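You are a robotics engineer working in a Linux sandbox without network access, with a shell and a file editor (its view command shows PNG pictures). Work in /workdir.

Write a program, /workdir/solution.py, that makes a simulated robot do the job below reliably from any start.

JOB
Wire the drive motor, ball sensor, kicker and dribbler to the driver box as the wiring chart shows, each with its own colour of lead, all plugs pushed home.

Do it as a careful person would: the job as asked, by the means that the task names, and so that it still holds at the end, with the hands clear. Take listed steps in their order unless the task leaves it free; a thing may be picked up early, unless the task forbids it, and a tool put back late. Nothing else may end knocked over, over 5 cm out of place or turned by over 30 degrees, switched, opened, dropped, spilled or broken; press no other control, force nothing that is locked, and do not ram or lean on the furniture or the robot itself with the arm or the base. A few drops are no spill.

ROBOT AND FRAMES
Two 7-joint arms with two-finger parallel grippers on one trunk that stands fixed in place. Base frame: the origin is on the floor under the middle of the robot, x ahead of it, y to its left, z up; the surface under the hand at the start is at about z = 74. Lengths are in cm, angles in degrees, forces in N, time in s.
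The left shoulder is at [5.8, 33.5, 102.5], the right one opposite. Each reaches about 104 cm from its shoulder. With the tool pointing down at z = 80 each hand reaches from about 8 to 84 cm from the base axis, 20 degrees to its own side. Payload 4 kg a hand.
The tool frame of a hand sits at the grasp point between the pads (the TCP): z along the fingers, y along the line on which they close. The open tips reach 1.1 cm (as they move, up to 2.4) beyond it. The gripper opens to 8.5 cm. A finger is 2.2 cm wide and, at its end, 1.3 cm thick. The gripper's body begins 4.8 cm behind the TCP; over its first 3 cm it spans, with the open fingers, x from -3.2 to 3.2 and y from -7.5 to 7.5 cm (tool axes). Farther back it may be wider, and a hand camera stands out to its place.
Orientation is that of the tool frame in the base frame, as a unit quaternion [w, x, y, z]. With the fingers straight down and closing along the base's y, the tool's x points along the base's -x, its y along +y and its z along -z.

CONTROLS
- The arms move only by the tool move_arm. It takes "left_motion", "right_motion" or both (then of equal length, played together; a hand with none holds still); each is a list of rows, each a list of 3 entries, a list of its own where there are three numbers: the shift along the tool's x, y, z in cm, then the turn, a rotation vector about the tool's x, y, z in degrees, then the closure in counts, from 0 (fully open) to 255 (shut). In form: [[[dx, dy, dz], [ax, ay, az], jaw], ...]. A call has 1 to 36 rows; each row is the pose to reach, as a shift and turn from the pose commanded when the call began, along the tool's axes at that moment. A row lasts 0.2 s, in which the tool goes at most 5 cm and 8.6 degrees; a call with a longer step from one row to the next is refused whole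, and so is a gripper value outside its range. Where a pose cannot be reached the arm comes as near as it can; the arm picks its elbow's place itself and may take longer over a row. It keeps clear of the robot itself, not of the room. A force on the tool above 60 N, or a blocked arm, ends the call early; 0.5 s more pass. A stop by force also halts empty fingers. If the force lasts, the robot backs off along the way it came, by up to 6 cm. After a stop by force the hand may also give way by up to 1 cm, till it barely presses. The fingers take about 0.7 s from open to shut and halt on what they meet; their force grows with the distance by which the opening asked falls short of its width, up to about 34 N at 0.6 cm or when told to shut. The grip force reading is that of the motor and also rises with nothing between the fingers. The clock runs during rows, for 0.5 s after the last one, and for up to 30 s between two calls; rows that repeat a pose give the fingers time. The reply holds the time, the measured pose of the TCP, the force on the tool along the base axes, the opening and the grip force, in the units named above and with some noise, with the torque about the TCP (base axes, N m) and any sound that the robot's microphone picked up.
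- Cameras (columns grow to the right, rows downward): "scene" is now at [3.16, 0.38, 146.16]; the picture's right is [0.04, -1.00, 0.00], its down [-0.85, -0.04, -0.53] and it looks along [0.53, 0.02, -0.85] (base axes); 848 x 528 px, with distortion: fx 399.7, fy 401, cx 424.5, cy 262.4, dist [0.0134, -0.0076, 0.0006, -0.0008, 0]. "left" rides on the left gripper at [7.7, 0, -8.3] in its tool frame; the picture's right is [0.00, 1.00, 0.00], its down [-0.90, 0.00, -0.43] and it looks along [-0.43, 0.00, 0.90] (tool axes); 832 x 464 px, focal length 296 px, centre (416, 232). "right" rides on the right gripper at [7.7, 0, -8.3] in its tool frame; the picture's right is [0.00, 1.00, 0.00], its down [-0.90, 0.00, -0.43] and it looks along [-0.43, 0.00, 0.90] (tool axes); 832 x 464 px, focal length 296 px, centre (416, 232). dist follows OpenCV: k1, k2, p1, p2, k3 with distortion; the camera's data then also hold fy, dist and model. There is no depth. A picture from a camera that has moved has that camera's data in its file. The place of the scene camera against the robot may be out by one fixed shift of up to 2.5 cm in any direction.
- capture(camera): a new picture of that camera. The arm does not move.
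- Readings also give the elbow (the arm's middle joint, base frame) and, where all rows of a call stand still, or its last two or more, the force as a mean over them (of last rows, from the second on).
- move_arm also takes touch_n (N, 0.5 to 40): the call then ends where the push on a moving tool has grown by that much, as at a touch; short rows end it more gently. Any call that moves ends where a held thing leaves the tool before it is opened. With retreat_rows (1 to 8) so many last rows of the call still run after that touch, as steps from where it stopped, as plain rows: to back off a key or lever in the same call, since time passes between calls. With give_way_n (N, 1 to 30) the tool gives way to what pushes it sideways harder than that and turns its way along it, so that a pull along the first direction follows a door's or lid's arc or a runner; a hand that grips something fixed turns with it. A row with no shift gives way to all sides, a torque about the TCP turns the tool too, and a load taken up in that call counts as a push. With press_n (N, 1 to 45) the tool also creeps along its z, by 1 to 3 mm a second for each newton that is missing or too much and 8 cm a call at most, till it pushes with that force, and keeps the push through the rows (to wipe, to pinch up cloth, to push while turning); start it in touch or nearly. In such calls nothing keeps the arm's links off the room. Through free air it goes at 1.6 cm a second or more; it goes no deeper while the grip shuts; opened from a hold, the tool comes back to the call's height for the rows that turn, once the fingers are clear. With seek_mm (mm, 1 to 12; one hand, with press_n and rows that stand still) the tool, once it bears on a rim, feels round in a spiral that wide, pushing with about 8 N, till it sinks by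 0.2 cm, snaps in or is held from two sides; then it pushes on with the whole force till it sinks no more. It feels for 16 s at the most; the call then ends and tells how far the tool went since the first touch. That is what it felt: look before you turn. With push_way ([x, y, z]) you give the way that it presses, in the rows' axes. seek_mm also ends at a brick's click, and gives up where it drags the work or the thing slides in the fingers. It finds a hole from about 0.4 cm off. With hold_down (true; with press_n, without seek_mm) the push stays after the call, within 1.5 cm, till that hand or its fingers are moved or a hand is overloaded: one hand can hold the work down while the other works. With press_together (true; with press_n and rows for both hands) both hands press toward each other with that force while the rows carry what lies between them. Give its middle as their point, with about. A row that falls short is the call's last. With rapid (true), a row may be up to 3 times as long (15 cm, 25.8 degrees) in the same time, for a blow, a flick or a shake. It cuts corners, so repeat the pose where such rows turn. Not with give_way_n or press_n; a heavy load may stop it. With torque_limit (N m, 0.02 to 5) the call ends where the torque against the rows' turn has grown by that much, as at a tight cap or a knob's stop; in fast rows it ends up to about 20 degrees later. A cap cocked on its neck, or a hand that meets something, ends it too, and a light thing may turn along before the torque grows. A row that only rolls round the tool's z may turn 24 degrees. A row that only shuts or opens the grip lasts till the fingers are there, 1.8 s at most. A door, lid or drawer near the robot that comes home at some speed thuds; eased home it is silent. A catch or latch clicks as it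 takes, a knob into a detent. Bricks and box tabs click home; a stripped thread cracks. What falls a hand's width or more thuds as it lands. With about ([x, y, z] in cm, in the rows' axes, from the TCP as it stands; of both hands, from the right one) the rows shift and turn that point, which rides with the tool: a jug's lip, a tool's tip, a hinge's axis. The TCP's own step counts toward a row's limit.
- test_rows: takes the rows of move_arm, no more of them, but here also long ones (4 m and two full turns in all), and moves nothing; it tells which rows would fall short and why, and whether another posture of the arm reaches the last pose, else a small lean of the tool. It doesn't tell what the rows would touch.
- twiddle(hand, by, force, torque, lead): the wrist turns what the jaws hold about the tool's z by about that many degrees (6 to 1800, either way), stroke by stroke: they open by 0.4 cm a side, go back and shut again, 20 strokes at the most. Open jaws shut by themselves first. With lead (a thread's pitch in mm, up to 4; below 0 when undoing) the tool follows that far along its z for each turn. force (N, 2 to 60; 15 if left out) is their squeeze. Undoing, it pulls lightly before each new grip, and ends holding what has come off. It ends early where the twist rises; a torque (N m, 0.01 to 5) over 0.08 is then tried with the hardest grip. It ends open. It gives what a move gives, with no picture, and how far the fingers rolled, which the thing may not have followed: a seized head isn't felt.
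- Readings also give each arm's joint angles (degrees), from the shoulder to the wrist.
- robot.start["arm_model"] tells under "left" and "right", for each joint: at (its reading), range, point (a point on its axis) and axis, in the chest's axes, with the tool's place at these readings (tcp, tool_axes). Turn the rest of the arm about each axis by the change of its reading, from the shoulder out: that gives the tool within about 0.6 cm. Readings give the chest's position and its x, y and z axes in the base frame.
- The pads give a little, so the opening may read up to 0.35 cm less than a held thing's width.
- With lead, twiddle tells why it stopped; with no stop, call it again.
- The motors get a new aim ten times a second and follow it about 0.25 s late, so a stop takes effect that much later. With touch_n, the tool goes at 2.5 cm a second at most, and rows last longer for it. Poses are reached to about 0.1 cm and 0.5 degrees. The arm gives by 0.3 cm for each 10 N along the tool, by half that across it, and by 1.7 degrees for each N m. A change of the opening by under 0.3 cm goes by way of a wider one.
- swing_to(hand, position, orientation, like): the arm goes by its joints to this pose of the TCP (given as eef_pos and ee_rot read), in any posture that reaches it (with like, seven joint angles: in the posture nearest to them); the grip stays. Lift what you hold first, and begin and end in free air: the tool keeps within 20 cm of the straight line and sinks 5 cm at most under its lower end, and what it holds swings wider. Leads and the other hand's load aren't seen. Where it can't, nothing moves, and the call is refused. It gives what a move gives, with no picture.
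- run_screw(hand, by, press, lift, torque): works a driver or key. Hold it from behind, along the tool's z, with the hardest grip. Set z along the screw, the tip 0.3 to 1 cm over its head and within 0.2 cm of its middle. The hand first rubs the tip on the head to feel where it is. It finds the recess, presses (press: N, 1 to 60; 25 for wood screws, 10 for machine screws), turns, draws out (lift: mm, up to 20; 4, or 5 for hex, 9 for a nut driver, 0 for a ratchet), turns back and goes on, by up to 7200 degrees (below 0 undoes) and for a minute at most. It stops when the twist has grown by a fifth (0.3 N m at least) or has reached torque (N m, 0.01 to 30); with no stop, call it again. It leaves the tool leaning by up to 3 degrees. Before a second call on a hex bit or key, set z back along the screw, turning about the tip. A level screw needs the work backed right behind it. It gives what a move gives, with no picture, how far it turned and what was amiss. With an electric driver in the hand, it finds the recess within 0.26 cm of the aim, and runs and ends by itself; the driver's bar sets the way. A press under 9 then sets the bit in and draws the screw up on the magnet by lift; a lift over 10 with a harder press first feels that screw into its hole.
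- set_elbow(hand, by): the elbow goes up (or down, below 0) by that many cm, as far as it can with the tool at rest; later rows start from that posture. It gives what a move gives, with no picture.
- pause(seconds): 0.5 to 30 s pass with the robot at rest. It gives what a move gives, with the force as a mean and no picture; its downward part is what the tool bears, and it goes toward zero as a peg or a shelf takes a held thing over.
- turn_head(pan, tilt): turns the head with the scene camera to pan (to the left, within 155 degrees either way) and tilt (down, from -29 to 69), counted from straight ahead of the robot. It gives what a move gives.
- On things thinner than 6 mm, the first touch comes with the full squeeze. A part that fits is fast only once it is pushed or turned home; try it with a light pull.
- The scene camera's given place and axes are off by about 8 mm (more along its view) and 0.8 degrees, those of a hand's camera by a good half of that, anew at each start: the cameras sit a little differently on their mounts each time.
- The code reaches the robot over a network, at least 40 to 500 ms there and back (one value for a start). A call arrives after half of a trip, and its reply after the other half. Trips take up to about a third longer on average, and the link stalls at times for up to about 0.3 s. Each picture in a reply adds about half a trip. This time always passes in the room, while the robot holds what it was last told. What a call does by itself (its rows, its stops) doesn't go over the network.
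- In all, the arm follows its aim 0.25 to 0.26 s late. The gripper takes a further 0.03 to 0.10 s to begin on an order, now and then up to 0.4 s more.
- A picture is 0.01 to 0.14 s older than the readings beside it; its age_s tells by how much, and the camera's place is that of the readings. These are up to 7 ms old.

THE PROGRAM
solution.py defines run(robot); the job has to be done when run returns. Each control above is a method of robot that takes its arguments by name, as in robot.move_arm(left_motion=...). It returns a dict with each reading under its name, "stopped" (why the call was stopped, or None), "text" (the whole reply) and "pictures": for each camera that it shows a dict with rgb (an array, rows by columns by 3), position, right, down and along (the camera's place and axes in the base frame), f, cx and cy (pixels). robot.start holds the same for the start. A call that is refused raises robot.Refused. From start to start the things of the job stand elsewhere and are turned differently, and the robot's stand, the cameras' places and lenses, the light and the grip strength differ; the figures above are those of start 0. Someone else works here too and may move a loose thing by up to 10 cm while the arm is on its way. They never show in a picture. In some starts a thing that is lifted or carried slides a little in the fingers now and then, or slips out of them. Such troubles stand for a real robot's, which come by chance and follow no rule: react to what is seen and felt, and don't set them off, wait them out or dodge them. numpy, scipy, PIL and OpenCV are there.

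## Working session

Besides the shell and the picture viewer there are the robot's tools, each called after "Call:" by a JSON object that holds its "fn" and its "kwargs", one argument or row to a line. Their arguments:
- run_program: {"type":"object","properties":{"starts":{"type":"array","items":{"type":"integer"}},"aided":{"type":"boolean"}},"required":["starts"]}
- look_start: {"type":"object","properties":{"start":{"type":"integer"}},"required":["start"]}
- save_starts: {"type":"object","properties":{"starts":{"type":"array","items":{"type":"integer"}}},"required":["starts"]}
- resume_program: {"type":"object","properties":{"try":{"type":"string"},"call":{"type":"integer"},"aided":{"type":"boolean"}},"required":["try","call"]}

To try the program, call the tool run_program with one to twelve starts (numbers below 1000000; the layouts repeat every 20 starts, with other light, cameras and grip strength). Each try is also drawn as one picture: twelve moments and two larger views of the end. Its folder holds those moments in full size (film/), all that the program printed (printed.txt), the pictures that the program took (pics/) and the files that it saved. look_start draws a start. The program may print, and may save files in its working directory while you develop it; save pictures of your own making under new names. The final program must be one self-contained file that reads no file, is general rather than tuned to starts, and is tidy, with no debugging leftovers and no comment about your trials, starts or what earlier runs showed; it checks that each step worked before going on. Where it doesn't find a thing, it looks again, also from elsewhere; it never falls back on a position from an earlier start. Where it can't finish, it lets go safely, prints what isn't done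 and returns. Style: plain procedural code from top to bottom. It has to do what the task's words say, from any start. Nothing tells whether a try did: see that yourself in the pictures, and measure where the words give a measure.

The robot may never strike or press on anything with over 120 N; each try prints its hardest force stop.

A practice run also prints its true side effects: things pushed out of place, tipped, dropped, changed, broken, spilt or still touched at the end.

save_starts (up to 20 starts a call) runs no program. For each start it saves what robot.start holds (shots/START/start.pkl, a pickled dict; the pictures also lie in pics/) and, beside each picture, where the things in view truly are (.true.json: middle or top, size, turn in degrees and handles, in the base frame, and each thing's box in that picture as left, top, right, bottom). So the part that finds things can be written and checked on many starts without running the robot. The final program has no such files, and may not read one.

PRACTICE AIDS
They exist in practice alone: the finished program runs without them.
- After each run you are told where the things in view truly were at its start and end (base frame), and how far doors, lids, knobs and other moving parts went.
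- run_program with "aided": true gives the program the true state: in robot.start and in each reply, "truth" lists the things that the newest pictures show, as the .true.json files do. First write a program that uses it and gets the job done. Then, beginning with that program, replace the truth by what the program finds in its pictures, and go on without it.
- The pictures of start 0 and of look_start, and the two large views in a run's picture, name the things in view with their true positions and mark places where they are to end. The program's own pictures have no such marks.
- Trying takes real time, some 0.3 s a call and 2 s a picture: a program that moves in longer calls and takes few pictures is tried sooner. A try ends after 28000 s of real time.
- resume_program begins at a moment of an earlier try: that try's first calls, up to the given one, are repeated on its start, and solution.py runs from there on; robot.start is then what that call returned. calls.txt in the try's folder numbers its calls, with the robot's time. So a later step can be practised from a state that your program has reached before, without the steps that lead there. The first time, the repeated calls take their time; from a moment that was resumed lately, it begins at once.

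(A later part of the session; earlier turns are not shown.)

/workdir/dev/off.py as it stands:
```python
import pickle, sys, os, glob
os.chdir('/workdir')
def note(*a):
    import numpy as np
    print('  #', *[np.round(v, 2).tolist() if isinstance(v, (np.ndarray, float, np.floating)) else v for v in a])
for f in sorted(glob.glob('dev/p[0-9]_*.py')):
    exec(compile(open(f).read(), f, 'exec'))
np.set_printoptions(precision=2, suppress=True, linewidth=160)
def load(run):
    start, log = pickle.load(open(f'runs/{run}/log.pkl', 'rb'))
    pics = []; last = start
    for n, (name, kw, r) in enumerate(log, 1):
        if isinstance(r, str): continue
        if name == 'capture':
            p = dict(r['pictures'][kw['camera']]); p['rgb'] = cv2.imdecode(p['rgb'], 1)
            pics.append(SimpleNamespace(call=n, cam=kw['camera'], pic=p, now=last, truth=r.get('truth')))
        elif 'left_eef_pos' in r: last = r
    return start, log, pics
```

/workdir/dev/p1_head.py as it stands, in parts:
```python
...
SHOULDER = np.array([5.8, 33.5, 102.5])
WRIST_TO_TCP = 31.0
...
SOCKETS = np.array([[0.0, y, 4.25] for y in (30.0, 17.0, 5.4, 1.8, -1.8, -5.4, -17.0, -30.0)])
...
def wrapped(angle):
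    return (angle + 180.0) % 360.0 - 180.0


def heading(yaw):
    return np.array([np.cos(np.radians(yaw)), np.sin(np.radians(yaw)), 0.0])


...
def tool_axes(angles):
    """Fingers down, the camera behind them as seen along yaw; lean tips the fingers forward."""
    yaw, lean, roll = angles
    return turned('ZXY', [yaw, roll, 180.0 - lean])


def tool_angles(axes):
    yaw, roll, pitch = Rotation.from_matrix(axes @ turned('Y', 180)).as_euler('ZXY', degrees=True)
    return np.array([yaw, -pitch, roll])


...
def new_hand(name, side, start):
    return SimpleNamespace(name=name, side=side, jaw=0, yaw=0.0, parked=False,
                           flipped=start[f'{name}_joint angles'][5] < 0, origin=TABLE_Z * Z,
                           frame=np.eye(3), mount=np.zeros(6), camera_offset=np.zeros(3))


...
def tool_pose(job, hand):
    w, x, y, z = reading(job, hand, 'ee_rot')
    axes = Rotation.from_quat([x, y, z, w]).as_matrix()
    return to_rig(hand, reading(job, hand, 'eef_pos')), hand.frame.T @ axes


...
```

```bash
cd /workdir && cat > /tmp/t2.py <<'EOF'
exec(open('/workdir/dev/off.py').read())
start,log,pics=load('007_start13')
hand=new_hand('left',1,start)
for n,(name,kw,r) in enumerate(log[:20],1):
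    if isinstance(r,str): continue
    if name=='capture':
        p=r['pictures'][kw['camera']]
        ax=np.array([p['right'],p['down'],p['along']]).T
        y=ax[:,0]; a=np.radians(25.5); 
        z=ax[:,2]*0.9026-ax[:,1]*0.4305; x=np.cross(y,z)
        print(n,'cap',np.array(p['position'])-7.7*x+8.3*z, tool_angles(np.c_[x,y,z]), {k:v for k,v in p.items() if k not in('rgb','right','down','along')}, r['text'][:100])
    else:
        job=SimpleNamespace(now=r)
        print(n,name,r['time'],len(kw.get('left_motion',[])),r['left_eef_pos'],tool_angles(tool_pose(job,hand)[1]))
print(log[7][2]['text'])
EOF
python3 /tmp/t2.py
```

```text
1 move_arm 3.6 8 [32.11, 47.99, 109.83] [-0.  0.  0.]
2 swing_to 20.8 0 [31.94, 48.02, 110.01] [0.   0.11 0.11]
3 move_arm 25.0 0 [32.01, 48.0, 110.0] [-0.    0.    0.11]
5 move_arm 27.5 0 [32.02, 48.0, 110.0] [-0.    0.    0.11]
6 move_arm 31.4 15 [33.88, 7.82, 100.02] [ 0.22 30.27 -0.06]
7 cap [ 34.04   7.88 100.1 ] [ 0.16 30.18 -0.13] {'position': array([ 23.21,   7.86, 103.4 ]), 'f': 295.6, 'cx': 416.0, 'cy': 232.0, 'age_s': 0.019} taken
8 move_arm 37.7 7 [34.25, 19.99, 95.95] [-0.49 21.56 -0.14]
9 cap [34.4  20.05 95.93] [-0.53 21.69 -0.13] {'position': array([ 24.18,  20.16, 100.8 ]), 'f': 295.6, 'cx': 416.0, 'cy': 232.0, 'age_s': 0.03} taken
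10 move_arm 40.9 7 [37.27, 26.28, 89.72] [-0.56 26.71  0.13]
11 cap [37.45 26.33 89.73] [-0.58 26.75  0.09] {'position': array([26.84, 26.43, 93.68]), 'f': 295.6, 'cx': 416.0, 'cy': 232.0, 'age_s': 0.015} taken
12 move_arm 43.8 6 [40.02, 24.2, 90.0] [0.04 7.57 2.29]
13 cap [40.21 24.27 89.98] [-0.03  7.6   2.29] {'position': array([31.48, 23.99, 97.18]), 'f': 295.6, 'cx': 416.0, 'cy': 232.0, 'age_s': 0.02} taken
14 move_arm 46.5 8 [39.9, 18.06, 86.94] [-22.17  13.92   3.09]
15 cap [40.07 18.16 86.93] [-22.11  14.     3.04] {'position': array([31.17, 21.42, 93.11]), 'f': 295.6, 'cx': 416.0, 'cy': 232.0, 'age_s': 0.021} taken
16 move_arm 50.5 11 [39.89, 13.65, 85.13] [37.81 17.98 -0.08]
17 cap [40.08 13.72 85.1 ] [37.71 18.07 -0.16] {'position': array([32.24,  7.68, 90.6 ]), 'f': 295.6, 'cx': 416.0, 'cy': 232.0, 'age_s': 0.018} taken
18 move_arm 53.8 8 [41.03, 8.81, 83.93] [-0.54 35.17 -0.19]
19 cap [41.21  8.87 83.92] [-0.54 35.17 -0.11] {'position': array([30.13,  8.98, 86.27]), 'f': 295.6, 'cx': 416.0, 'cy': 232.0, 'age_s': 0.023} taken
20 move_arm 58.6 11 [40.81, 8.7, 98.07] [-0.13  7.22  1.62]
time: 37.7
left_eef_pos: [34.25, 19.99, 95.95]
left_ee_rot: [0.187, 0.004, 0.982, -0.002]
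left_force: [0.0, 0.1, 0.3]
left_mean force: [0.18, 0.45, -0.24]
left_torque: [0.02, 0.02, -0.02]
left_finger_gap: 8.55
left_finger_force: 0.0
left_joint angles: [-80.8, 6.3, -118.9, 132.1, -148.9, -37.2, -59.8]
left_elbow: [5.33, 37.44, 144.4]
right_eef_pos: [31.88, -48.11, 110.02]
right_ee_rot: [0.0, 0.0, 1.0, 0.0]
right_force: [-0.6, 0.1, 0.7]
right_mean force: [0.21, 0.01, -0.19]
right_torque: [-0.01, 0.01, 0.0]
right_finger_gap: 8.51
right_finger_force: 0.0
right_joint angles: [-99.9, 31.0, -108.1, 96.8, 29.4, 93.3, 170.9]
right_elbow: [0.78, -53.35, 138.8]
left joints allow a turn about the tool's z of: [300.0, -120.0]
chest position: [-0.0, 0.01, 102.47]
chest axes: [[1.0, 0.0, 0.0], [0.0, 1.0, 0.0], [0.0, 0.0, 1.0]]
head pan, tilt: [20.5, 57.6]
```

```bash
cd /workdir && cat > /tmp/t2.py <<'EOF'
exec(open('/workdir/dev/off.py').read())
for run in ('007_start13','007_start3'):
  start,log,pics=load(run)
  for n,(name,kw,r) in enumerate(log,1):
    if isinstance(r,str) or name=='capture': continue
    extra=[l for l in r['text'].split('\n') if not l.startswith(('time','left_','right_','chest','head','left joints','right joints'))]
    h='left' if 'left_motion' in kw or kw.get('hand')=='left' else 'right'
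    if extra or run=='007_start13' and n<24: print(n,name,h,r['time'],r[h+'_eef_pos'],r[h+'_joint angles'],r[h+'_elbow'],extra,r['stopped'])
print([k for k in r])
EOF
python3 /tmp/t2.py
```

```text
1 move_arm left 3.6 [32.11, 47.99, 109.83] [-100.2, 29.5, -106.5, 96.9, 28.2, 92.0, 172.5] [1.22, 52.61, 139.4] [] None
2 swing_to left 20.8 [31.94, 48.02, 110.01] [-87.9, 45.8, -119.6, 97.0, -139.6, -105.4, -28.5] [5.55, 63.14, 132.07] [] None
3 move_arm right 25.0 [32.13, -47.91, 109.89] [-100.3, 29.4, -106.4, 96.8, 28.1, 92.0, 172.6] [0.98, -52.37, 139.51] [] None
5 move_arm right 27.5 [31.87, -48.12, 110.02] [-99.9, 31.0, -108.1, 96.8, 29.4, 93.3, 170.9] [1.28, -53.83, 138.94] [] None
6 move_arm left 31.4 [33.88, 7.82, 100.02] [-74.5, -5.4, -130.6, 120.4, -148.8, -43.2, -77.7] [3.36, 28.84, 144.27] [] None
8 move_arm left 37.7 [34.25, 19.99, 95.95] [-80.8, 6.3, -118.9, 132.1, -148.9, -37.2, -59.8] [5.33, 37.44, 144.4] [] None
10 move_arm left 40.9 [37.27, 26.28, 89.72] [-121.1, -6.1, -131.9, 144.9, -172.3, -4.9, -18.9] [7.42, 28.0, 144.15] ['left hand out of reach, approached as far as the arm can: row 4 (row 4: joint 4, 5 at its end (1 is at the shoulder); short by 2.4 cm and 2.0 degrees)'] None
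12 move_arm left 43.8 [40.02, 24.2, 90.0] [-160.5, -13.6, -173.5, 122.7, -176.0, -37.0, -16.3] [14.68, 28.1, 143.63] ['left hand out of reach, approached as far as the arm can: row 4 (row 4: joint 3, 5 at its end (1 is at the shoulder); short by 1.1 cm and 8.0 degrees)'] None
14 move_arm left 46.5 [39.9, 18.06, 86.94] [-154.1, -16.4, -176.0, 129.2, -174.7, -20.6, -4.4] [15.69, 26.3, 143.02] ['left hand out of reach, approached as far as the arm can: row 4 (row 4: joint 3, 5 at its end (1 is at the shoulder); short by 0.8 cm and 4.0 degrees)'] None
16 move_arm left 50.5 [39.89, 13.65, 85.13] [-117.2, -28.7, -149.3, 118.5, -174.1, -31.2, -78.7] [13.74, 14.02, 139.1] [] None
18 move_arm left 53.8 [41.03, 8.81, 83.93] [-93.1, -37.9, -129.1, 133.0, -146.8, 5.5, -82.5] [6.05, 6.74, 135.4] [] None
20 move_arm left 58.6 [40.81, 8.7, 98.07] [-139.8, -16.3, -174.2, 100.4, -175.6, -58.5, -36.6] [13.68, 23.94, 142.57] ['left hand out of reach, approached as far as the arm can: row 11 (row 11: joint 3, 5 at its end (1 is at the shoulder); short by 0.1 cm and 7.0 degrees)'] None
21 move_arm left 60.0 [39.19, 15.09, 100.02] [-145.7, -9.2, -173.4, 105.8, -175.8, -60.2, -29.4] [10.52, 27.51, 143.91] ['left hand out of reach, approached as far as the arm can: row 2 (row 2: joint 3, 5 at its end (1 is at the shoulder); short by 0.9 cm and 1.0 degrees)'] None
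22 swing_to left 63.8 [32.02, 48.01, 110.02] [-87.6, 46.2, -119.8, 96.9, -139.5, -105.6, -29.1] [5.8, 63.08, 132.3] [] None
23 move_arm right 68.2 [33.75, -8.1, 96.07] [-83.8, -10.9, -130.2, 120.2, 12.9, 38.5, 122.4] [3.2, -24.81, 143.65] [] None
29 move_arm right 77.7 [39.86, -2.73, 85.42] [-135.7, -25.6, -174.3, 117.9, -1.9, 20.4, 176.4] [17.89, -19.13, 140.41] ['right hand out of reach, approached as far as the arm can: row 6 (row 6: joint 3, 7 at its end (1 is at the shoulder); short by 0.9 cm and 4.0 degrees)'] None
36 move_arm right 92.5 [41.07, -1.67, 94.28] [-70.4, -36.4, -114.3, 120.8, 15.6, 15.3, 108.6] [-4.01, -9.31, 136.17] ["right hand out of reach, approached as far as the arm can: row 8 (row 8: the arm would meet the robot's body; short by 0.7 cm and 6.0 degrees)"] None
41 move_arm left 107.1 [39.79, 16.95, 96.8] [-58.5, -25.6, -90.9, 144.7, -46.1, -7.9, -174.2] [-4.89, 17.78, 139.79] ['left hand out of reach, approached as far as the arm can: row 13 (row 13: joint 4, 7 at its end (1 is at the shoulder); short by 1.8 cm and 3.0 degrees)'] None
44 move_arm left 113.9 [34.68, 17.96, 98.47] [-41.4, -42.1, -61.5, 145.0, -57.6, 19.0, -158.6] [-15.98, 14.82, 133.61] ['left hand out of reach, approached as far as the arm can: row 7 (row 7: joint 4 at its end (1 is at the shoulder); short by 1.2 cm and 8.0 degrees)'] None
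52 move_arm right 143.8 [42.22, 0.32, 95.44] [-73.3, -35.7, -121.9, 118.7, 45.6, 18.5, 77.0] [-2.59, -9.58, 136.17] ["right hand out of reach, approached as far as the arm can: row 7 (row 7: the arm would meet the robot's body; short by 1.8 cm and 5.0 degrees)"] None
11 move_arm left 48.8 [56.37, 9.14, 88.46] [-151.4, -35.1, -176.4, 90.5, -174.1, -43.4, -27.0] [26.42, 19.38, 136.85] ['left hand out of reach, approached as far as the arm can: row 4 (row 4: joint 3, 5 at its end (1 is at the shoulder); short by 1.5 cm and 7.0 degrees)'] None
13 move_arm left 50.4 [55.85, 3.82, 86.88] [-146.6, -37.0, -176.2, 91.2, -174.5, -37.4, -16.5] [26.28, 17.49, 135.75] ['left hand out of reach, approached as far as the arm can: row 3 (row 3: joint 3, 5 at its end (1 is at the shoulder); short by 1.0 cm and 4.0 degrees)'] None
23 move_arm left 63.8 [53.49, 8.62, 91.74] [-148.9, -31.5, -175.5, 89.5, -175.2, -50.7, -27.2] [23.86, 20.29, 138.36] ['left hand out of reach, approached as far as the arm can: row 4 (row 4: joint 3, 5 at its end (1 is at the shoulder); short by 0.8 cm and 5.0 degrees)'] None
25 move_arm left 65.6 [52.8, 1.68, 89.53] [-143.3, -33.0, -176.4, 92.9, -174.4, -39.3, -13.0] [23.66, 18.03, 138.03] ['left hand out of reach, approached as far as the arm can: row 4 (row 4: joint 3, 5 at its end (1 is at the shoulder); short by 0.9 cm and 5.0 degrees)'] None
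31 move_arm left 75.1 [53.28, -8.15, 98.05] [-134.4, -40.6, -173.8, 60.5, -176.2, -70.6, -39.3] [23.85, 11.98, 134.32] ['left hand out of reach, approached as far as the arm can: row 8 (row 8: joint 3, 5 at its end (1 is at the shoulder); short by 0.0 cm and 4.0 degrees)'] None
32 move_arm left 77.4 [44.47, 14.65, 102.82] [-148.6, -13.3, -173.3, 95.2, -176.0, -65.5, -24.9] [13.63, 26.43, 143.41] ['left hand out of reach, approached as far as the arm can: row 7 (row 7: joint 3, 5 at its end (1 is at the shoulder); short by 1.9 cm and 3.0 degrees)'] None
['stopped', 'text', 'taken', 'pictures']
```

```bash
cd /workdir && cat > dev/kin.py <<'EOF'
exec(open('/workdir/dev/off.py').read())
st=pickle.load(open('shots/0/start.pkl','rb'))
AM=st['arm_model']
CH=np.array([0,0,102.46])
def fk(side,q):
    m=AM[side]; J=m['joints'] if 'joints' in m else m
    R=np.eye(3); t=np.zeros(3); pts=[];axs=[]
    for j,a in zip(J,q):
        p=R@np.array(j['point'])+t; ax=R@np.array(j['axis']); ax/=np.linalg.norm(ax)
        pts.append(p+CH);axs.append(ax)
        Rj=Rotation.from_rotvec(ax*np.radians(a-j['at'])).as_matrix()
        R=Rj@R; t=Rj@(t-p)+p
    return R@np.array(m['tcp'])+t+CH, R@np.array(m['tool_axes']).T, np.array(pts),np.array(axs)
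EOF
cat > /tmp/t3.py <<'EOF'
exec(open('/workdir/dev/kin.py').read())
import pprint; pprint.pprint(AM['left'],width=170)
print(fk('left',[-87.9, 45.8, -119.6, 97.0, -139.6, -105.4, -28.5]))
EOF
python3 /tmp/t3.py
```

```text
{'at': [-25.15, 34.51, -68.92, 80.77, 32.01, 86.02, 137.71],
 'axis': [[0.0, 0.0, -1.0],
          [-0.4249, 0.9052, 0.0],
          [0.5129, 0.2408, 0.824],
          [0.5432, 0.6523, -0.5287],
          [0.7385, -0.6708, -0.0689],
          [0.6724, 0.7402, 0.0002],
          [0.0005, -0.0001, -1.0]],
 'point': [[6.0, 33.0, -12.84], [5.77, 33.49, 0.0], [16.29, 39.13, 17.34], [26.73, 43.78, 35.01], [41.78, 29.38, 33.91], [49.59, 22.26, 33.18], [49.59, 22.25, 16.43]],
 'range': [[-175.0, 175.0], [-126.0, 126.0], [-175.0, 175.0], [2.0, 145.0], [-175.0, 175.0], [-117.0, 117.0], [-175.0, 175.0]],
 'slides': [False, False, False, False, False, False, False],
 'tcp': [49.59, 22.25, 2.23],
 'tool_axes': [[-1.0, -0.0007, -0.0005], [-0.0007, 1.0, -0.0001], [0.0005, -0.0001, -1.0]]}Traceback (most recent call last):
  File "/tmp/t3.py", line 3, in <module>
    print(fk('left',[-87.9, 45.8, -119.6, 97.0, -139.6, -105.4, -28.5]))
          ~~^^^^^^^^^^^^^^^^^^^^^^^^^^^^^^^^^^^^^^^^^^^^^^^^^^^^^^^^^^^
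  File "<string>", line 9, in fk
TypeError: string indices must be integers, not 'str'
```

```bash
cd /workdir && cat > dev/kin.py <<'EOF'
exec(open('/workdir/dev/off.py').read())
st=pickle.load(open('shots/0/start.pkl','rb'))
AM=st['arm_model']
CH=np.array([0,0,102.46])
def fk(side,q):
    m=AM[side]
    R=np.eye(3); t=np.zeros(3); pts=[];axs=[]
    for p,ax,at,a in zip(m['point'],m['axis'],m['at'],q):
        p=R@np.array(p)+t; ax=R@np.array(ax); ax/=np.linalg.norm(ax)
        pts.append(p+CH);axs.append(ax)
        Rj=Rotation.from_rotvec(ax*np.radians(a-at)).as_matrix()
        R=Rj@R; t=Rj@(t-p)+p
    return R@np.array(m['tcp'])+t+CH, R@np.array(m['tool_axes']).T, np.array(pts),np.array(axs)
def jac(side,q):
    p,R,pts,axs=fk(side,q)
    return np.r_[np.cross(axs,(p-pts)/100).T,axs.T],p,R,pts
def step_to(side,q,P,A,it=4):
    q=np.array(q,float)
    for _ in range(it):
        J,p,R,_=jac(side,q)
        e=np.r_[(P-p)/100,Rotation.from_matrix(A@R.T).as_rotvec()]
        q+=np.degrees(J.T@np.linalg.solve(J@J.T+1e-5*np.eye(6),e))
    return q
def swivel(side,q):
    p,R,pts,axs=fk(side,q); s,e,w=pts[1],pts[3],pts[5]
    u=(w-s)/np.linalg.norm(w-s); up=Z-u*u[2]; up/=np.linalg.norm(up); out=np.cross(up,u)*(1 if side=='left' else -1)
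    return np.degrees(np.arctan2((e-s)@out,(e-s)@up))
EOF
cat > /tmp/t3.py <<'EOF'
exec(open('/workdir/dev/kin.py').read())
for run in ('007_start13','007_start3'):
  start,log,pics=load(run)
  last=start
  for n,(name,kw,r) in enumerate(log[:45],1):
    if isinstance(r,str) or name=='capture': continue
    h='left' if 'left_motion' in kw or kw.get('hand')=='left' else 'right'
    if name=='move_arm' and 'out of reach' not in r['text']:
        q=np.array(last[h+'_joint angles']); p,R,_,_=fk(h,q)
        for row in kw[h+'_motion']:
            q=step_to(h,q,p+R@row[0],R@Rotation.from_rotvec(row[1],degrees=True).as_matrix())
        print(n,h,'swivel before %.0f after %.0f predicted %.0f'%(swivel(h,last[h+'_joint angles']),swivel(h,r[h+'_joint angles']),swivel(h,q)),np.array(r[h+'_joint angles']),q.round(0))
    else: print(n,h,name,'%.0f'%swivel(h,r[h+'_joint angles']))
    last=r
EOF
python3 /tmp/t3.py
```

```text
1 left swivel before 22 after 46 predicted -1 [-100.2   29.5 -106.5   96.9   28.2   92.   172.5] [-69.  -1. -37.  97.  -1.  83. 211.]
2 left swing_to 75
3 right swivel before 27 after 46 predicted -1 [-100.3   29.4 -106.4   96.8   28.1   92.   172.6] [-70.  -1. -39.  97.  -0.  84. 211.]
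5 right swivel before 46 after 49 predicted 46 [ -99.9   31.  -108.1   96.8   29.4   93.3  170.9] [-101.   29. -107.   97.   28.   92.  173.]
6 left swivel before 75 after -7 predicted -7 [ -74.5   -5.4 -130.6  120.4 -148.8  -43.2  -77.7] [ -75.   -5. -131.  121. -149.  -43.  -77.]
8 left swivel before -7 after 6 predicted 6 [ -80.8    6.3 -118.9  132.1 -148.9  -37.2  -59.8] [ -82.    6. -121.  132. -148.  -38.  -61.]
10 left move_arm -7
12 left move_arm -3
14 left move_arm -2
16 left swivel before -2 after -16 predicted -18 [-117.2  -28.7 -149.3  118.5 -174.1  -31.2  -78.7] [-114.  -30. -145.  119. -179.  -31.  -73.]
18 left swivel before -16 after -29 predicted -29 [ -93.1  -37.9 -129.1  133.  -146.8    5.5  -82.5] [ -93.  -38. -130.  133. -152.    5.  -77.]
20 left move_arm -3
21 left move_arm -3
22 left swing_to 76
23 right swivel before 49 after -12 predicted -9 [ -83.8  -10.9 -130.2  120.2   12.9   38.5  122.4] [ -94.   -9. -142.  121.   18.   39.  118.]
25 right swivel before -12 after -18 predicted -18 [-108.3  -22.7 -133.1  142.8   15.8   -5.1  132.8] [-108.  -23. -133.  143.   16.   -5.  132.]
27 right swivel before -18 after -9 predicted -2 [-139.6  -23.7 -162.5  106.8   -8.8   50.7  161. ] [-150.  -23. -177.  107.   -2.   50.  154.]
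29 right move_arm -3
31 right swivel before -3 after -28 predicted -28 [-101.   -40.2 -136.9  102.   -12.1   44.2  106.2] [-101.  -41. -137.  102.  -12.   45.  106.]
33 right swivel before -28 after -28 predicted -30 [ -89.6  -42.5 -137.   114.2   11.8   13.7  108. ] [ -88.  -43. -134.  114.    3.   14.  117.]
35 right swivel before -28 after -15 predicted -11 [-122.1  -33.7 -155.7   86.1  -15.    63.4  148.8] [-126.  -33. -163.   86.  -11.   62.  146.]
36 right move_arm -36
38 right swivel before -36 after -15 predicted -15 [ -93.4  -15.1 -134.8  102.7   -4.7   58.9  139. ] [ -95.  -15. -137.  102.   -4.   59.  138.]
39 right swivel before -15 after 58 predicted 43 [ -94.8   36.  -111.1   95.9   33.6   97.7  164.3] [-102.   27. -105.   97.   26.   91.  176.]
40 right swing_to 80
41 left move_arm -33
43 left swivel before -33 after -52 predicted -45 [ -69.9  -35.4  -73.3  114.   -35.9   69.3 -172.5] [ -69.  -31.  -77.  113.  -32.   66. -178.]
44 left move_arm -61
1 left swivel before 18 after 51 predicted -0 [ -98.5   32.1 -108.6   96.6   30.3   94.1  169.1] [-39.  -1.  -8.  98.  -0.  83. 210.]
2 left swing_to 76
3 right swivel before -34 after -19 predicted -16 [  70.3   11.4  117.   100.   -10.5   85.3 -131.8] [  74.    9.  118.  100.   -8.   85. -135.]
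4 right swing_to 75
5 left swivel before 76 after -7 predicted -7 [ -74.7   -5.7 -130.4  120.2 -149.3  -43.2  -76.8] [ -75.   -5. -130.  120. -149.  -43.  -77.]
7 left swivel before -7 after -12 predicted -18 [-124.7  -24.8 -157.    97.7 -176.5  -40.4  -35. ] [-117.  -27. -145.   97. -186.  -41.  -28.]
9 left swivel before -12 after -10 predicted -12 [-140.7  -31.4 -162.2  114.8 -161.9   -7.6  -40.9] [-138.  -32. -159.  115. -177.   -7.  -27.]
11 left move_arm -3
13 left move_arm -3
15 left swivel before -3 after -15 predicted -20 [-128.2  -49.9 -161.3   70.6 -176.4  -56.3  -76.9] [-125.  -51. -155.   70. -182.  -57.  -73.]
17 left swivel before -15 after -17 predicted -18 [-117.6  -47.5 -156.8   89.9 -157.   -21.7  -67.1] [-118.  -48. -157.   90. -158.  -22.  -66.]
19 left swivel before -17 after -6 predicted -5 [-129.3  -19.2 -168.    98.6 -167.   -45.7  -45.1] [-131.  -19. -170.   99. -166.  -46.  -46.]
21 left swivel before -6 after -10 predicted -9 [-136.8  -25.4 -159.9  117.9 -162.8  -10.8  -40.1] [-137.  -25. -161.  118. -160.  -11.  -43.]
23 left move_arm -4
25 left move_arm -3
27 left swivel before -3 after -16 predicted -20 [-124.7  -45.9 -159.3   73.6 -176.5  -58.4  -78.3] [-122.  -46. -154.   74. -181.  -58.  -75.]
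29 left swivel before -16 after -17 predicted -17 [-114.3  -42.7 -155.8   93.  -157.8  -24.1  -67. ] [-114.  -43. -155.   93. -158.  -24.  -67.]
31 left move_arm -6
32 left move_arm -4
33 left swing_to 76
34 right swivel before 75 after 43 predicted 41 [ -41.6   35.2  -84.7  116.2 -118.   -57.8  -73.9] [ -41.   34.  -83.  116. -119.  -56.  -73.]
36 right swivel before 43 after 44 predicted 44 [-47.9  45.3 -67.6 127.3 -80.4 -42.1 -90.1] [-48.  45. -68. 127. -81. -42. -90.]
38 right swivel before 44 after 57 predicted 52 [ -32.    55.4  -74.    87.7 -126.   -78.2  -49.8] [ -31.   52.  -69.   88. -130.  -75.  -47.]
40 right swivel before 57 after 62 predicted 61 [ -31.3   60.1  -78.2  107.6 -104.7  -57.   -38.7] [ -31.   60.  -78.  108. -105.  -57.  -39.]
42 right swivel before 62 after 45 predicted 44 [  -9.2   51.4  -60.3   99.5 -110.6  -68.3 -118. ] [  -9.   51.  -60.   99. -111.  -68. -117.]
44 right swivel before 45 after 42 predicted 41 [  -6.2   50.4  -57.4  117.6  -77.1  -57.3 -117.6] [  -6.   50.  -57.  118.  -77.  -57. -118.]
```

```bash
cd /workdir && cat > /tmp/t4.py <<'EOF'
exec(open('/workdir/dev/kin.py').read())
UPPER,FORE=42.1,31.5
def unit(v): return v/np.linalg.norm(v)
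def posture(side, place, axes, flipped, s=50):
    mirror=np.diag([1,side,1]); axes=mirror@axes@mirror
    wrist=mirror@place-WRIST_TO_TCP*axes[:,2]-SHOULDER
    reach=np.linalg.norm(wrist); u=wrist/reach
    along=min((reach**2+UPPER**2-FORE**2)/(2*reach),UPPER-0.01)
    up=unit(Z-u*u[2])
    elbow=along*u+np.sqrt(UPPER**2-along**2)*heading(s)@[up,np.cross(up,u),u]
    upper,fore=unit(elbow),unit(wrist-elbow); hinge=unit(np.cross(upper,fore))
    q=Rotation.from_matrix(np.c_[np.cross(hinge,upper),hinge,upper]).as_euler('ZYZ',degrees=True)*[-1,1,1]
    w=Rotation.from_matrix(np.array([np.cross(hinge,fore),hinge,fore])@axes).as_euler('ZYZ',degrees=True)
    if flipped: w=wrapped(w*[1,-1,1]+[180,0,180])
    return np.r_[q,np.degrees(np.arccos(upper@fore)),w]
if __name__=='__main__' or True:
  for side,q in (('left',[-87.9,45.8,-119.6,97.0,-139.6,-105.4,-28.5]),('right',[-9.2,51.4,-60.3,99.5,-110.6,-68.3,-118.]),('left',AM['left']['at'])):
    p,R,_,_=fk(side,q)
    print(np.array(q),posture(1 if side=='left' else -1,p,R,q[5]<0,swivel(side,q)))
EOF
python3 /tmp/t4.py
```

```text
[ -87.9   45.8 -119.6   97.  -139.6 -105.4  -28.5] [ -90.05   44.98 -123.06   98.45 -141.83 -106.04  149.74]
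[  -9.2   51.4  -60.3   99.5 -110.6  -68.3 -118. ] [  -9.86   50.65  -61.9   100.11 -111.13  -69.4    61.79]
[-25.15  34.51 -68.92  80.77  32.01  86.02 137.71] [-26.31  33.64 -71.04  81.77  31.68  86.59 -43.39]
```

```bash
cd /workdir && sed -i 's/fore\])@axes)/fore])@axes@turned("Z",180))/' /tmp/t4.py && cat > /tmp/t5.py <<'EOF'
exec(open('/tmp/t4.py').read())
LIM=np.array([175,126,175,145,175,117,175])
rng=np.random.default_rng(0)
def margin(q): return min((LIM-np.abs(q)).min(), q[3]-15)
# static margins at the sockets and at grasp poses
for s in (30,45,60,75):
    print('swivel',s)
    for xf,yr in ((49,-12),(49,12),(64,-12),(64,12)):
        print(xf,yr,[ [int(margin(posture(1,np.array([xf-2.5,yr+y,80.3]),tool_axes((0,10,0)),f,s))) for y in SOCKETS[:,1]] for f in (True,False)])
    for P in ((25,0),(25,20),(40,-15),(40,5),(40,30),(60,-10),(60,20)):
        print(P,[[int(margin(posture(1,np.array([*P,76.6]),tool_axes((y,10,0)),f,s))) for y in range(-180,180,30)] for f in (True,False)])
EOF
python3 /tmp/t5.py
```

```text
[ -87.9   45.8 -119.6   97.  -139.6 -105.4  -28.5] [ -90.05   44.98 -123.06   98.45 -141.83 -106.04  -30.26]
[  -9.2   51.4  -60.3   99.5 -110.6  -68.3 -118. ] [  -9.86   50.65  -61.9   100.11 -111.13  -69.4  -118.21]
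[-25.15  34.51 -68.92  80.77  32.01  86.02 137.71] [-26.31  33.64 -71.04  81.77  31.68  86.59 136.61]
swivel 30
49 -12 [[27, 41, 43, 42, 40, 38, 7, -12], [27, 41, 58, 60, 57, 49, 7, -12]]
49 12 [[23, 22, 28, 31, 35, 39, 44, 38], [23, 22, 28, 31, 35, 39, 55, 47]]
64 -12 [[41, 39, 36, 33, 23, 8, -12, -12], [47, 53, 42, 33, 23, 8, -12, -12]]
64 12 [[38, 41, 41, 41, 40, 39, 36, 5], [19, 36, 47, 49, 51, 53, 45, 5]]
(25, 0) [[29, 27, 22, 18, 16, 18, 22, 21, 1, 9, 31, 29], [32, 27, 11, 18, 16, 18, 22, 27, 32, 36, 37, 35]]
(25, 20) [[7, 4, 0, -5, -9, -10, -8, -3, 1, 5, 8, 8], [7, 4, 0, -5, -9, -10, -8, -3, 1, 5, 8, 8]]
(40, -15) [[18, 18, 22, 30, 40, 45, 44, 41, 32, 8, 6, 21], [48, 55, 45, 6, 22, 58, 62, 54, 47, 42, 41, 43]]
(40, 5) [[25, 25, 30, 31, 28, 27, 30, 35, 24, 2, 9, 28], [47, 42, 37, 7, 28, 27, 30, 35, 40, 45, 48, 49]]
(40, 30) [[28, 27, 23, 18, 13, 10, 9, 11, 15, 10, -1, 18], [28, 27, 23, 18, -2, 10, 9, 11, 15, 20, 25, 28]]
(60, -10) [[-12, 10, 16, 20, 27, 33, 37, 30, 17, -1, -12, -12], [-12, 10, 25, 36, 0, 25, 39, 30, 17, -1, -12, -12]]
(60, 20) [[23, 20, 19, 22, 30, 40, 47, 48, 45, 36, 12, 1], [48, 53, 61, 54, 17, 13, 51, 54, 60, 53, 48, 46]]
swivel 45
49 -12 [[27, 41, 53, 51, 49, 46, 7, -12], [27, 41, 53, 51, 49, 46, 7, -12]]
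49 12 [[23, 22, 28, 31, 35, 39, 54, 46], [23, 22, 28, 31, 35, 39, 54, 46]]
64 -12 [[56, 54, 42, 33, 23, 8, -12, -12], [55, 54, 42, 33, 23, 8, -12, -12]]
64 12 [[53, 51, 56, 55, 55, 54, 45, 5], [29, 46, 56, 57, 56, 54, 45, 5]]
(25, 0) [[32, 27, 22, 18, 16, 18, 22, 14, -2, 19, 37, 35], [32, 27, -1, 18, 16, 18, 22, 27, 32, 36, 37, 35]]
(25, 20) [[7, 4, 0, -5, -9, -10, -8, -3, 1, 5, 8, 8], [7, 4, 0, -5, -9, -10, -8, -3, 1, 5, 8, 8]]
(40, -15) [[33, 35, 40, 48, 55, 59, 53, 46, 25, 1, 13, 35], [46, 54, 34, -4, 32, 59, 53, 46, 40, 37, 36, 39]]
(40, 5) [[40, 42, 37, 31, 28, 27, 30, 35, 16, -3, 19, 42], [47, 42, 34, -4, 28, 27, 30, 35, 40, 45, 48, 49]]
(40, 30) [[28, 27, 23, 18, 13, 10, 9, 11, 15, 3, 7, 28], [28, 27, 23, 18, 7, 10, 9, 11, 15, 20, 25, 28]]
(60, -10) [[-12, 10, 25, 36, 42, 43, 39, 30, 17, -1, -12, -12], [-12, 10, 25, 30, -3, 31, 39, 30, 17, -1, -12, -12]]
(60, 20) [[34, 35, 35, 40, 48, 51, 51, 54, 51, 28, 5, 8], [42, 47, 55, 43, 5, 24, 51, 54, 51, 45, 41, 40]]
swivel 60
49 -12 [[27, 41, 42, 41, 40, 38, 7, -12], [27, 41, 42, 41, 40, 38, 7, -12]]
49 12 [[23, 22, 28, 31, 35, 39, 43, 38], [23, 22, 28, 31, 35, 39, 43, 38]]
64 -12 [[48, 44, 40, 33, 23, 8, -12, -12], [48, 44, 40, 33, 23, 8, -12, -12]]
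64 12 [[52, 50, 48, 47, 46, 45, 40, 5], [35, 50, 48, 47, 46, 45, 40, 5]]
(25, 0) [[32, 27, 22, 18, 16, 18, 22, 9, 3, 26, 37, 35], [32, 27, -1, 18, 16, 18, 22, 27, 32, 36, 37, 35]]
(25, 20) [[7, 4, 0, -5, -9, -10, -8, -3, 1, 5, 8, 8], [7, 4, 0, -5, -9, -10, -8, -3, 1, 5, 8, 8]]
(40, -15) [[39, 46, 53, 55, 53, 48, 42, 37, 21, -3, 18, 33], [39, 46, 26, 0, 37, 48, 42, 37, 32, 29, 30, 33]]
(40, 5) [[47, 42, 37, 31, 28, 27, 30, 35, 10, 2, 26, 43], [47, 42, 25, 2, 28, 27, 30, 35, 40, 39, 40, 43]]
(40, 30) [[28, 27, 23, 18, 13, 10, 9, 11, 15, -1, 14, 28], [28, 27, 23, 17, 12, 10, 9, 11, 15, 20, 25, 28]]
(60, -10) [[-12, 10, 25, 36, 42, 43, 39, 30, 17, -1, -12, -12], [-12, 10, 25, 25, 1, 36, 39, 30, 17, -1, -12, -12]]
(60, 20) [[35, 40, 47, 53, 54, 51, 51, 45, 40, 24, 0, 14], [35, 40, 47, 34, -2, 29, 51, 45, 40, 35, 33, 32]]
swivel 75
49 -12 [[27, 33, 31, 30, 30, 29, 7, -12], [27, 33, 31, 30, 30, 29, 7, -12]]
49 12 [[23, 22, 28, 31, 34, 33, 31, 29], [23, 22, 28, 31, 34, 33, 31, 29]]
64 -12 [[36, 34, 32, 31, 23, 8, -12, -12], [36, 34, 32, 31, 23, 8, -12, -12]]
64 12 [[40, 38, 36, 36, 35, 34, 32, 5], [38, 38, 36, 36, 35, 34, 32, 5]]
(25, 0) [[32, 27, 22, 18, 16, 18, 22, 6, 7, 30, 33, 35], [32, 24, 2, 18, 16, 18, 22, 27, 28, 30, 33, 35]]
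(25, 20) [[7, 4, 0, -5, -9, -10, -8, -3, 1, 5, 8, 8], [7, 4, -1, -5, -9, -10, -8, -3, 1, 5, 8, 8]]
(40, -15) [[31, 38, 43, 44, 42, 37, 32, 27, 18, -3, 22, 26], [31, 38, 21, 4, 39, 37, 32, 27, 23, 22, 22, 26]]
(40, 5) [[37, 42, 37, 31, 28, 27, 30, 30, 7, 6, 28, 31], [37, 42, 20, 6, 28, 27, 30, 30, 27, 27, 28, 31]]
(40, 30) [[28, 27, 23, 18, 13, 10, 9, 11, 15, -4, 18, 28], [28, 27, 23, 12, 13, 10, 9, 11, 15, 20, 25, 28]]
(60, -10) [[-12, 10, 25, 36, 41, 39, 34, 28, 17, -1, -12, -12], [-12, 10, 25, 21, 4, 38, 34, 28, 17, -1, -12, -12]]
(60, 20) [[26, 31, 38, 43, 45, 44, 39, 34, 29, 21, -3, 18], [26, 31, 38, 29, -3, 32, 39, 34, 29, 25, 23, 23]]
```

```bash
cd /workdir && cat > /tmp/t5.py <<'EOF'
exec(open('/tmp/t4.py').read())
LIM=np.array([175,126,175,145,175,117,175])
rng=np.random.default_rng(0)
def margin(q): return min((LIM-np.abs(q)).min(), q[3]-15)
def sim(P0,A0,P1,A1,f,s=55):
    P0,P1,A0,A1=map(np.array,(P0,P1,A0,A1))
    q=step_to('left',posture(1,P0,tool_axes(A0),f,s),P0,tool_axes(A0)); m=99; ms=99
    for t in np.linspace(0,1,20):
        P=P0+(P1-P0)*t; A=tool_axes(A0+(A1-A0)*t)
        q=step_to('left',q,P,A,2); m=min(m,margin(q)); ms=min(ms,margin(posture(1,P,A,f,s)))
    return int(swivel('left',q)),int(m),int(ms)
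for park in ((32,48,110),(46,52,110),(50,50,106)):
    print(park,[sim(park,(0,0,0),P,A,True) for P,A in (((34,8,100),(0,30,0)),((38,8,100),(0,30,0)),((29,-4,112),(0,0,0)),((44,20,112),(0,0,0)),((29,20,112),(0,0,0)))])
for xf,yr in ((49,-12),(49,12),(64,-12),(64,12)):
  for p,yaw in (((-8,8),-90),((-25,8),-90),((-25,8),-125),((-8,-8),-60),((-20,-20),-150)):
    print(xf,yr,p,yaw,'to hover',sim((xf-20,yr+8,112),(0,0,0),(xf+p[0],yr+p[1],89),(yaw,10,0),True),'carry',[sim((xf+p[0],yr+p[1],77),(yaw,10,0),(xf-4,yr+y,80),(0,10,0),True) for y in (30,1.8,-17)])
EOF
python3 /tmp/t5.py | tail -n +4
```

```text
(32, 48, 110) [(-4, 20, 20), (-8, 20, 20), (-28, -24, 14), (37, 17, 15), (10, 2, 17)]
(46, 52, 110) [(-6, 17, 17), (-21, 1, 17), (36, 12, 14), (41, 17, 15), (17, 6, 17)]
(50, 50, 106) [(-10, 21, 21), (16, 21, 21), (37, 16, 14), (42, 21, 15), (21, 7, 17)]
49 -12 (-8, 8) -90 to hover (83, 14, 14) carry [(30, 25, 25), (37, 45, 44), (44, 14, 12)]
49 -12 (-25, 8) -90 to hover (77, 14, 14) carry [(41, 18, 18), (46, 24, 23), (52, 14, 12)]
49 -12 (-25, 8) -125 to hover (89, 14, 14) carry [(28, 19, 18), (34, 28, 28), (41, 14, 12)]
49 -12 (-8, -8) -60 to hover (71, 14, 14) carry [(34, 25, 25), (42, 54, 45), (50, 14, 12)]
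49 -12 (-20, -20) -150 to hover (89, 14, 14) carry [(7, 24, 25), (13, 24, 26), (25, 14, 12)]
49 12 (-8, 8) -90 to hover (98, 18, 17) carry [(36, 18, 17), (35, 22, 21), (38, 23, 22)]
49 12 (-25, 8) -90 to hover (97, 4, 3) carry [(46, -6, -7), (48, -6, -7), (50, -6, -7)]
49 12 (-25, 8) -125 to hover (114, 8, 8) carry [(38, 0, -1), (39, 0, -1), (41, 0, -1)]
49 12 (-8, -8) -60 to hover (70, 18, 17) carry [(45, 17, 17), (44, 28, 28), (47, 31, 31)]
49 12 (-20, -20) -150 to hover (92, 18, 17) carry [(18, 13, 13), (13, 26, 26), (17, 31, 41)]
64 -12 (-8, 8) -90 to hover (75, 9, 8) carry [(29, 42, 50), (35, 38, 38), (44, -18, -12)]
64 -12 (-25, 8) -90 to hover (71, 9, 8) carry [(39, 40, 40), (44, 38, 38), (51, -26, -12)]
64 -12 (-25, 8) -125 to hover (81, 9, 8) carry [(25, 38, 42), (30, 36, 38), (-13, -848, -12)]
64 -12 (-8, -8) -60 to hover (68, 9, 8) carry [(36, 29, 29), (42, 29, 29), (-21, -700, -12)]
64 -12 (-20, -20) -150 to hover (-100, -36, -12) carry [(-119, -109, -12), (-120, -73, -12), (-134, -164, -12)]
64 12 (-8, 8) -90 to hover (87, 15, 15) carry [(33, 43, 46), (30, 42, 50), (33, 40, 44)]
64 12 (-25, 8) -90 to hover (86, 15, 15) carry [(44, 19, 18), (41, 19, 18), (44, 19, 18)]
64 12 (-25, 8) -125 to hover (97, 15, 15) carry [(31, 25, 24), (28, 25, 24), (31, 25, 24)]
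64 12 (-8, -8) -60 to hover (73, 15, 15) carry [(43, 46, 45), (41, 54, 51), (44, 48, 44)]
64 12 (-20, -20) -150 to hover (90, 15, 15) carry [(19, 24, 41), (15, 24, 45), (18, 24, 44)]
```

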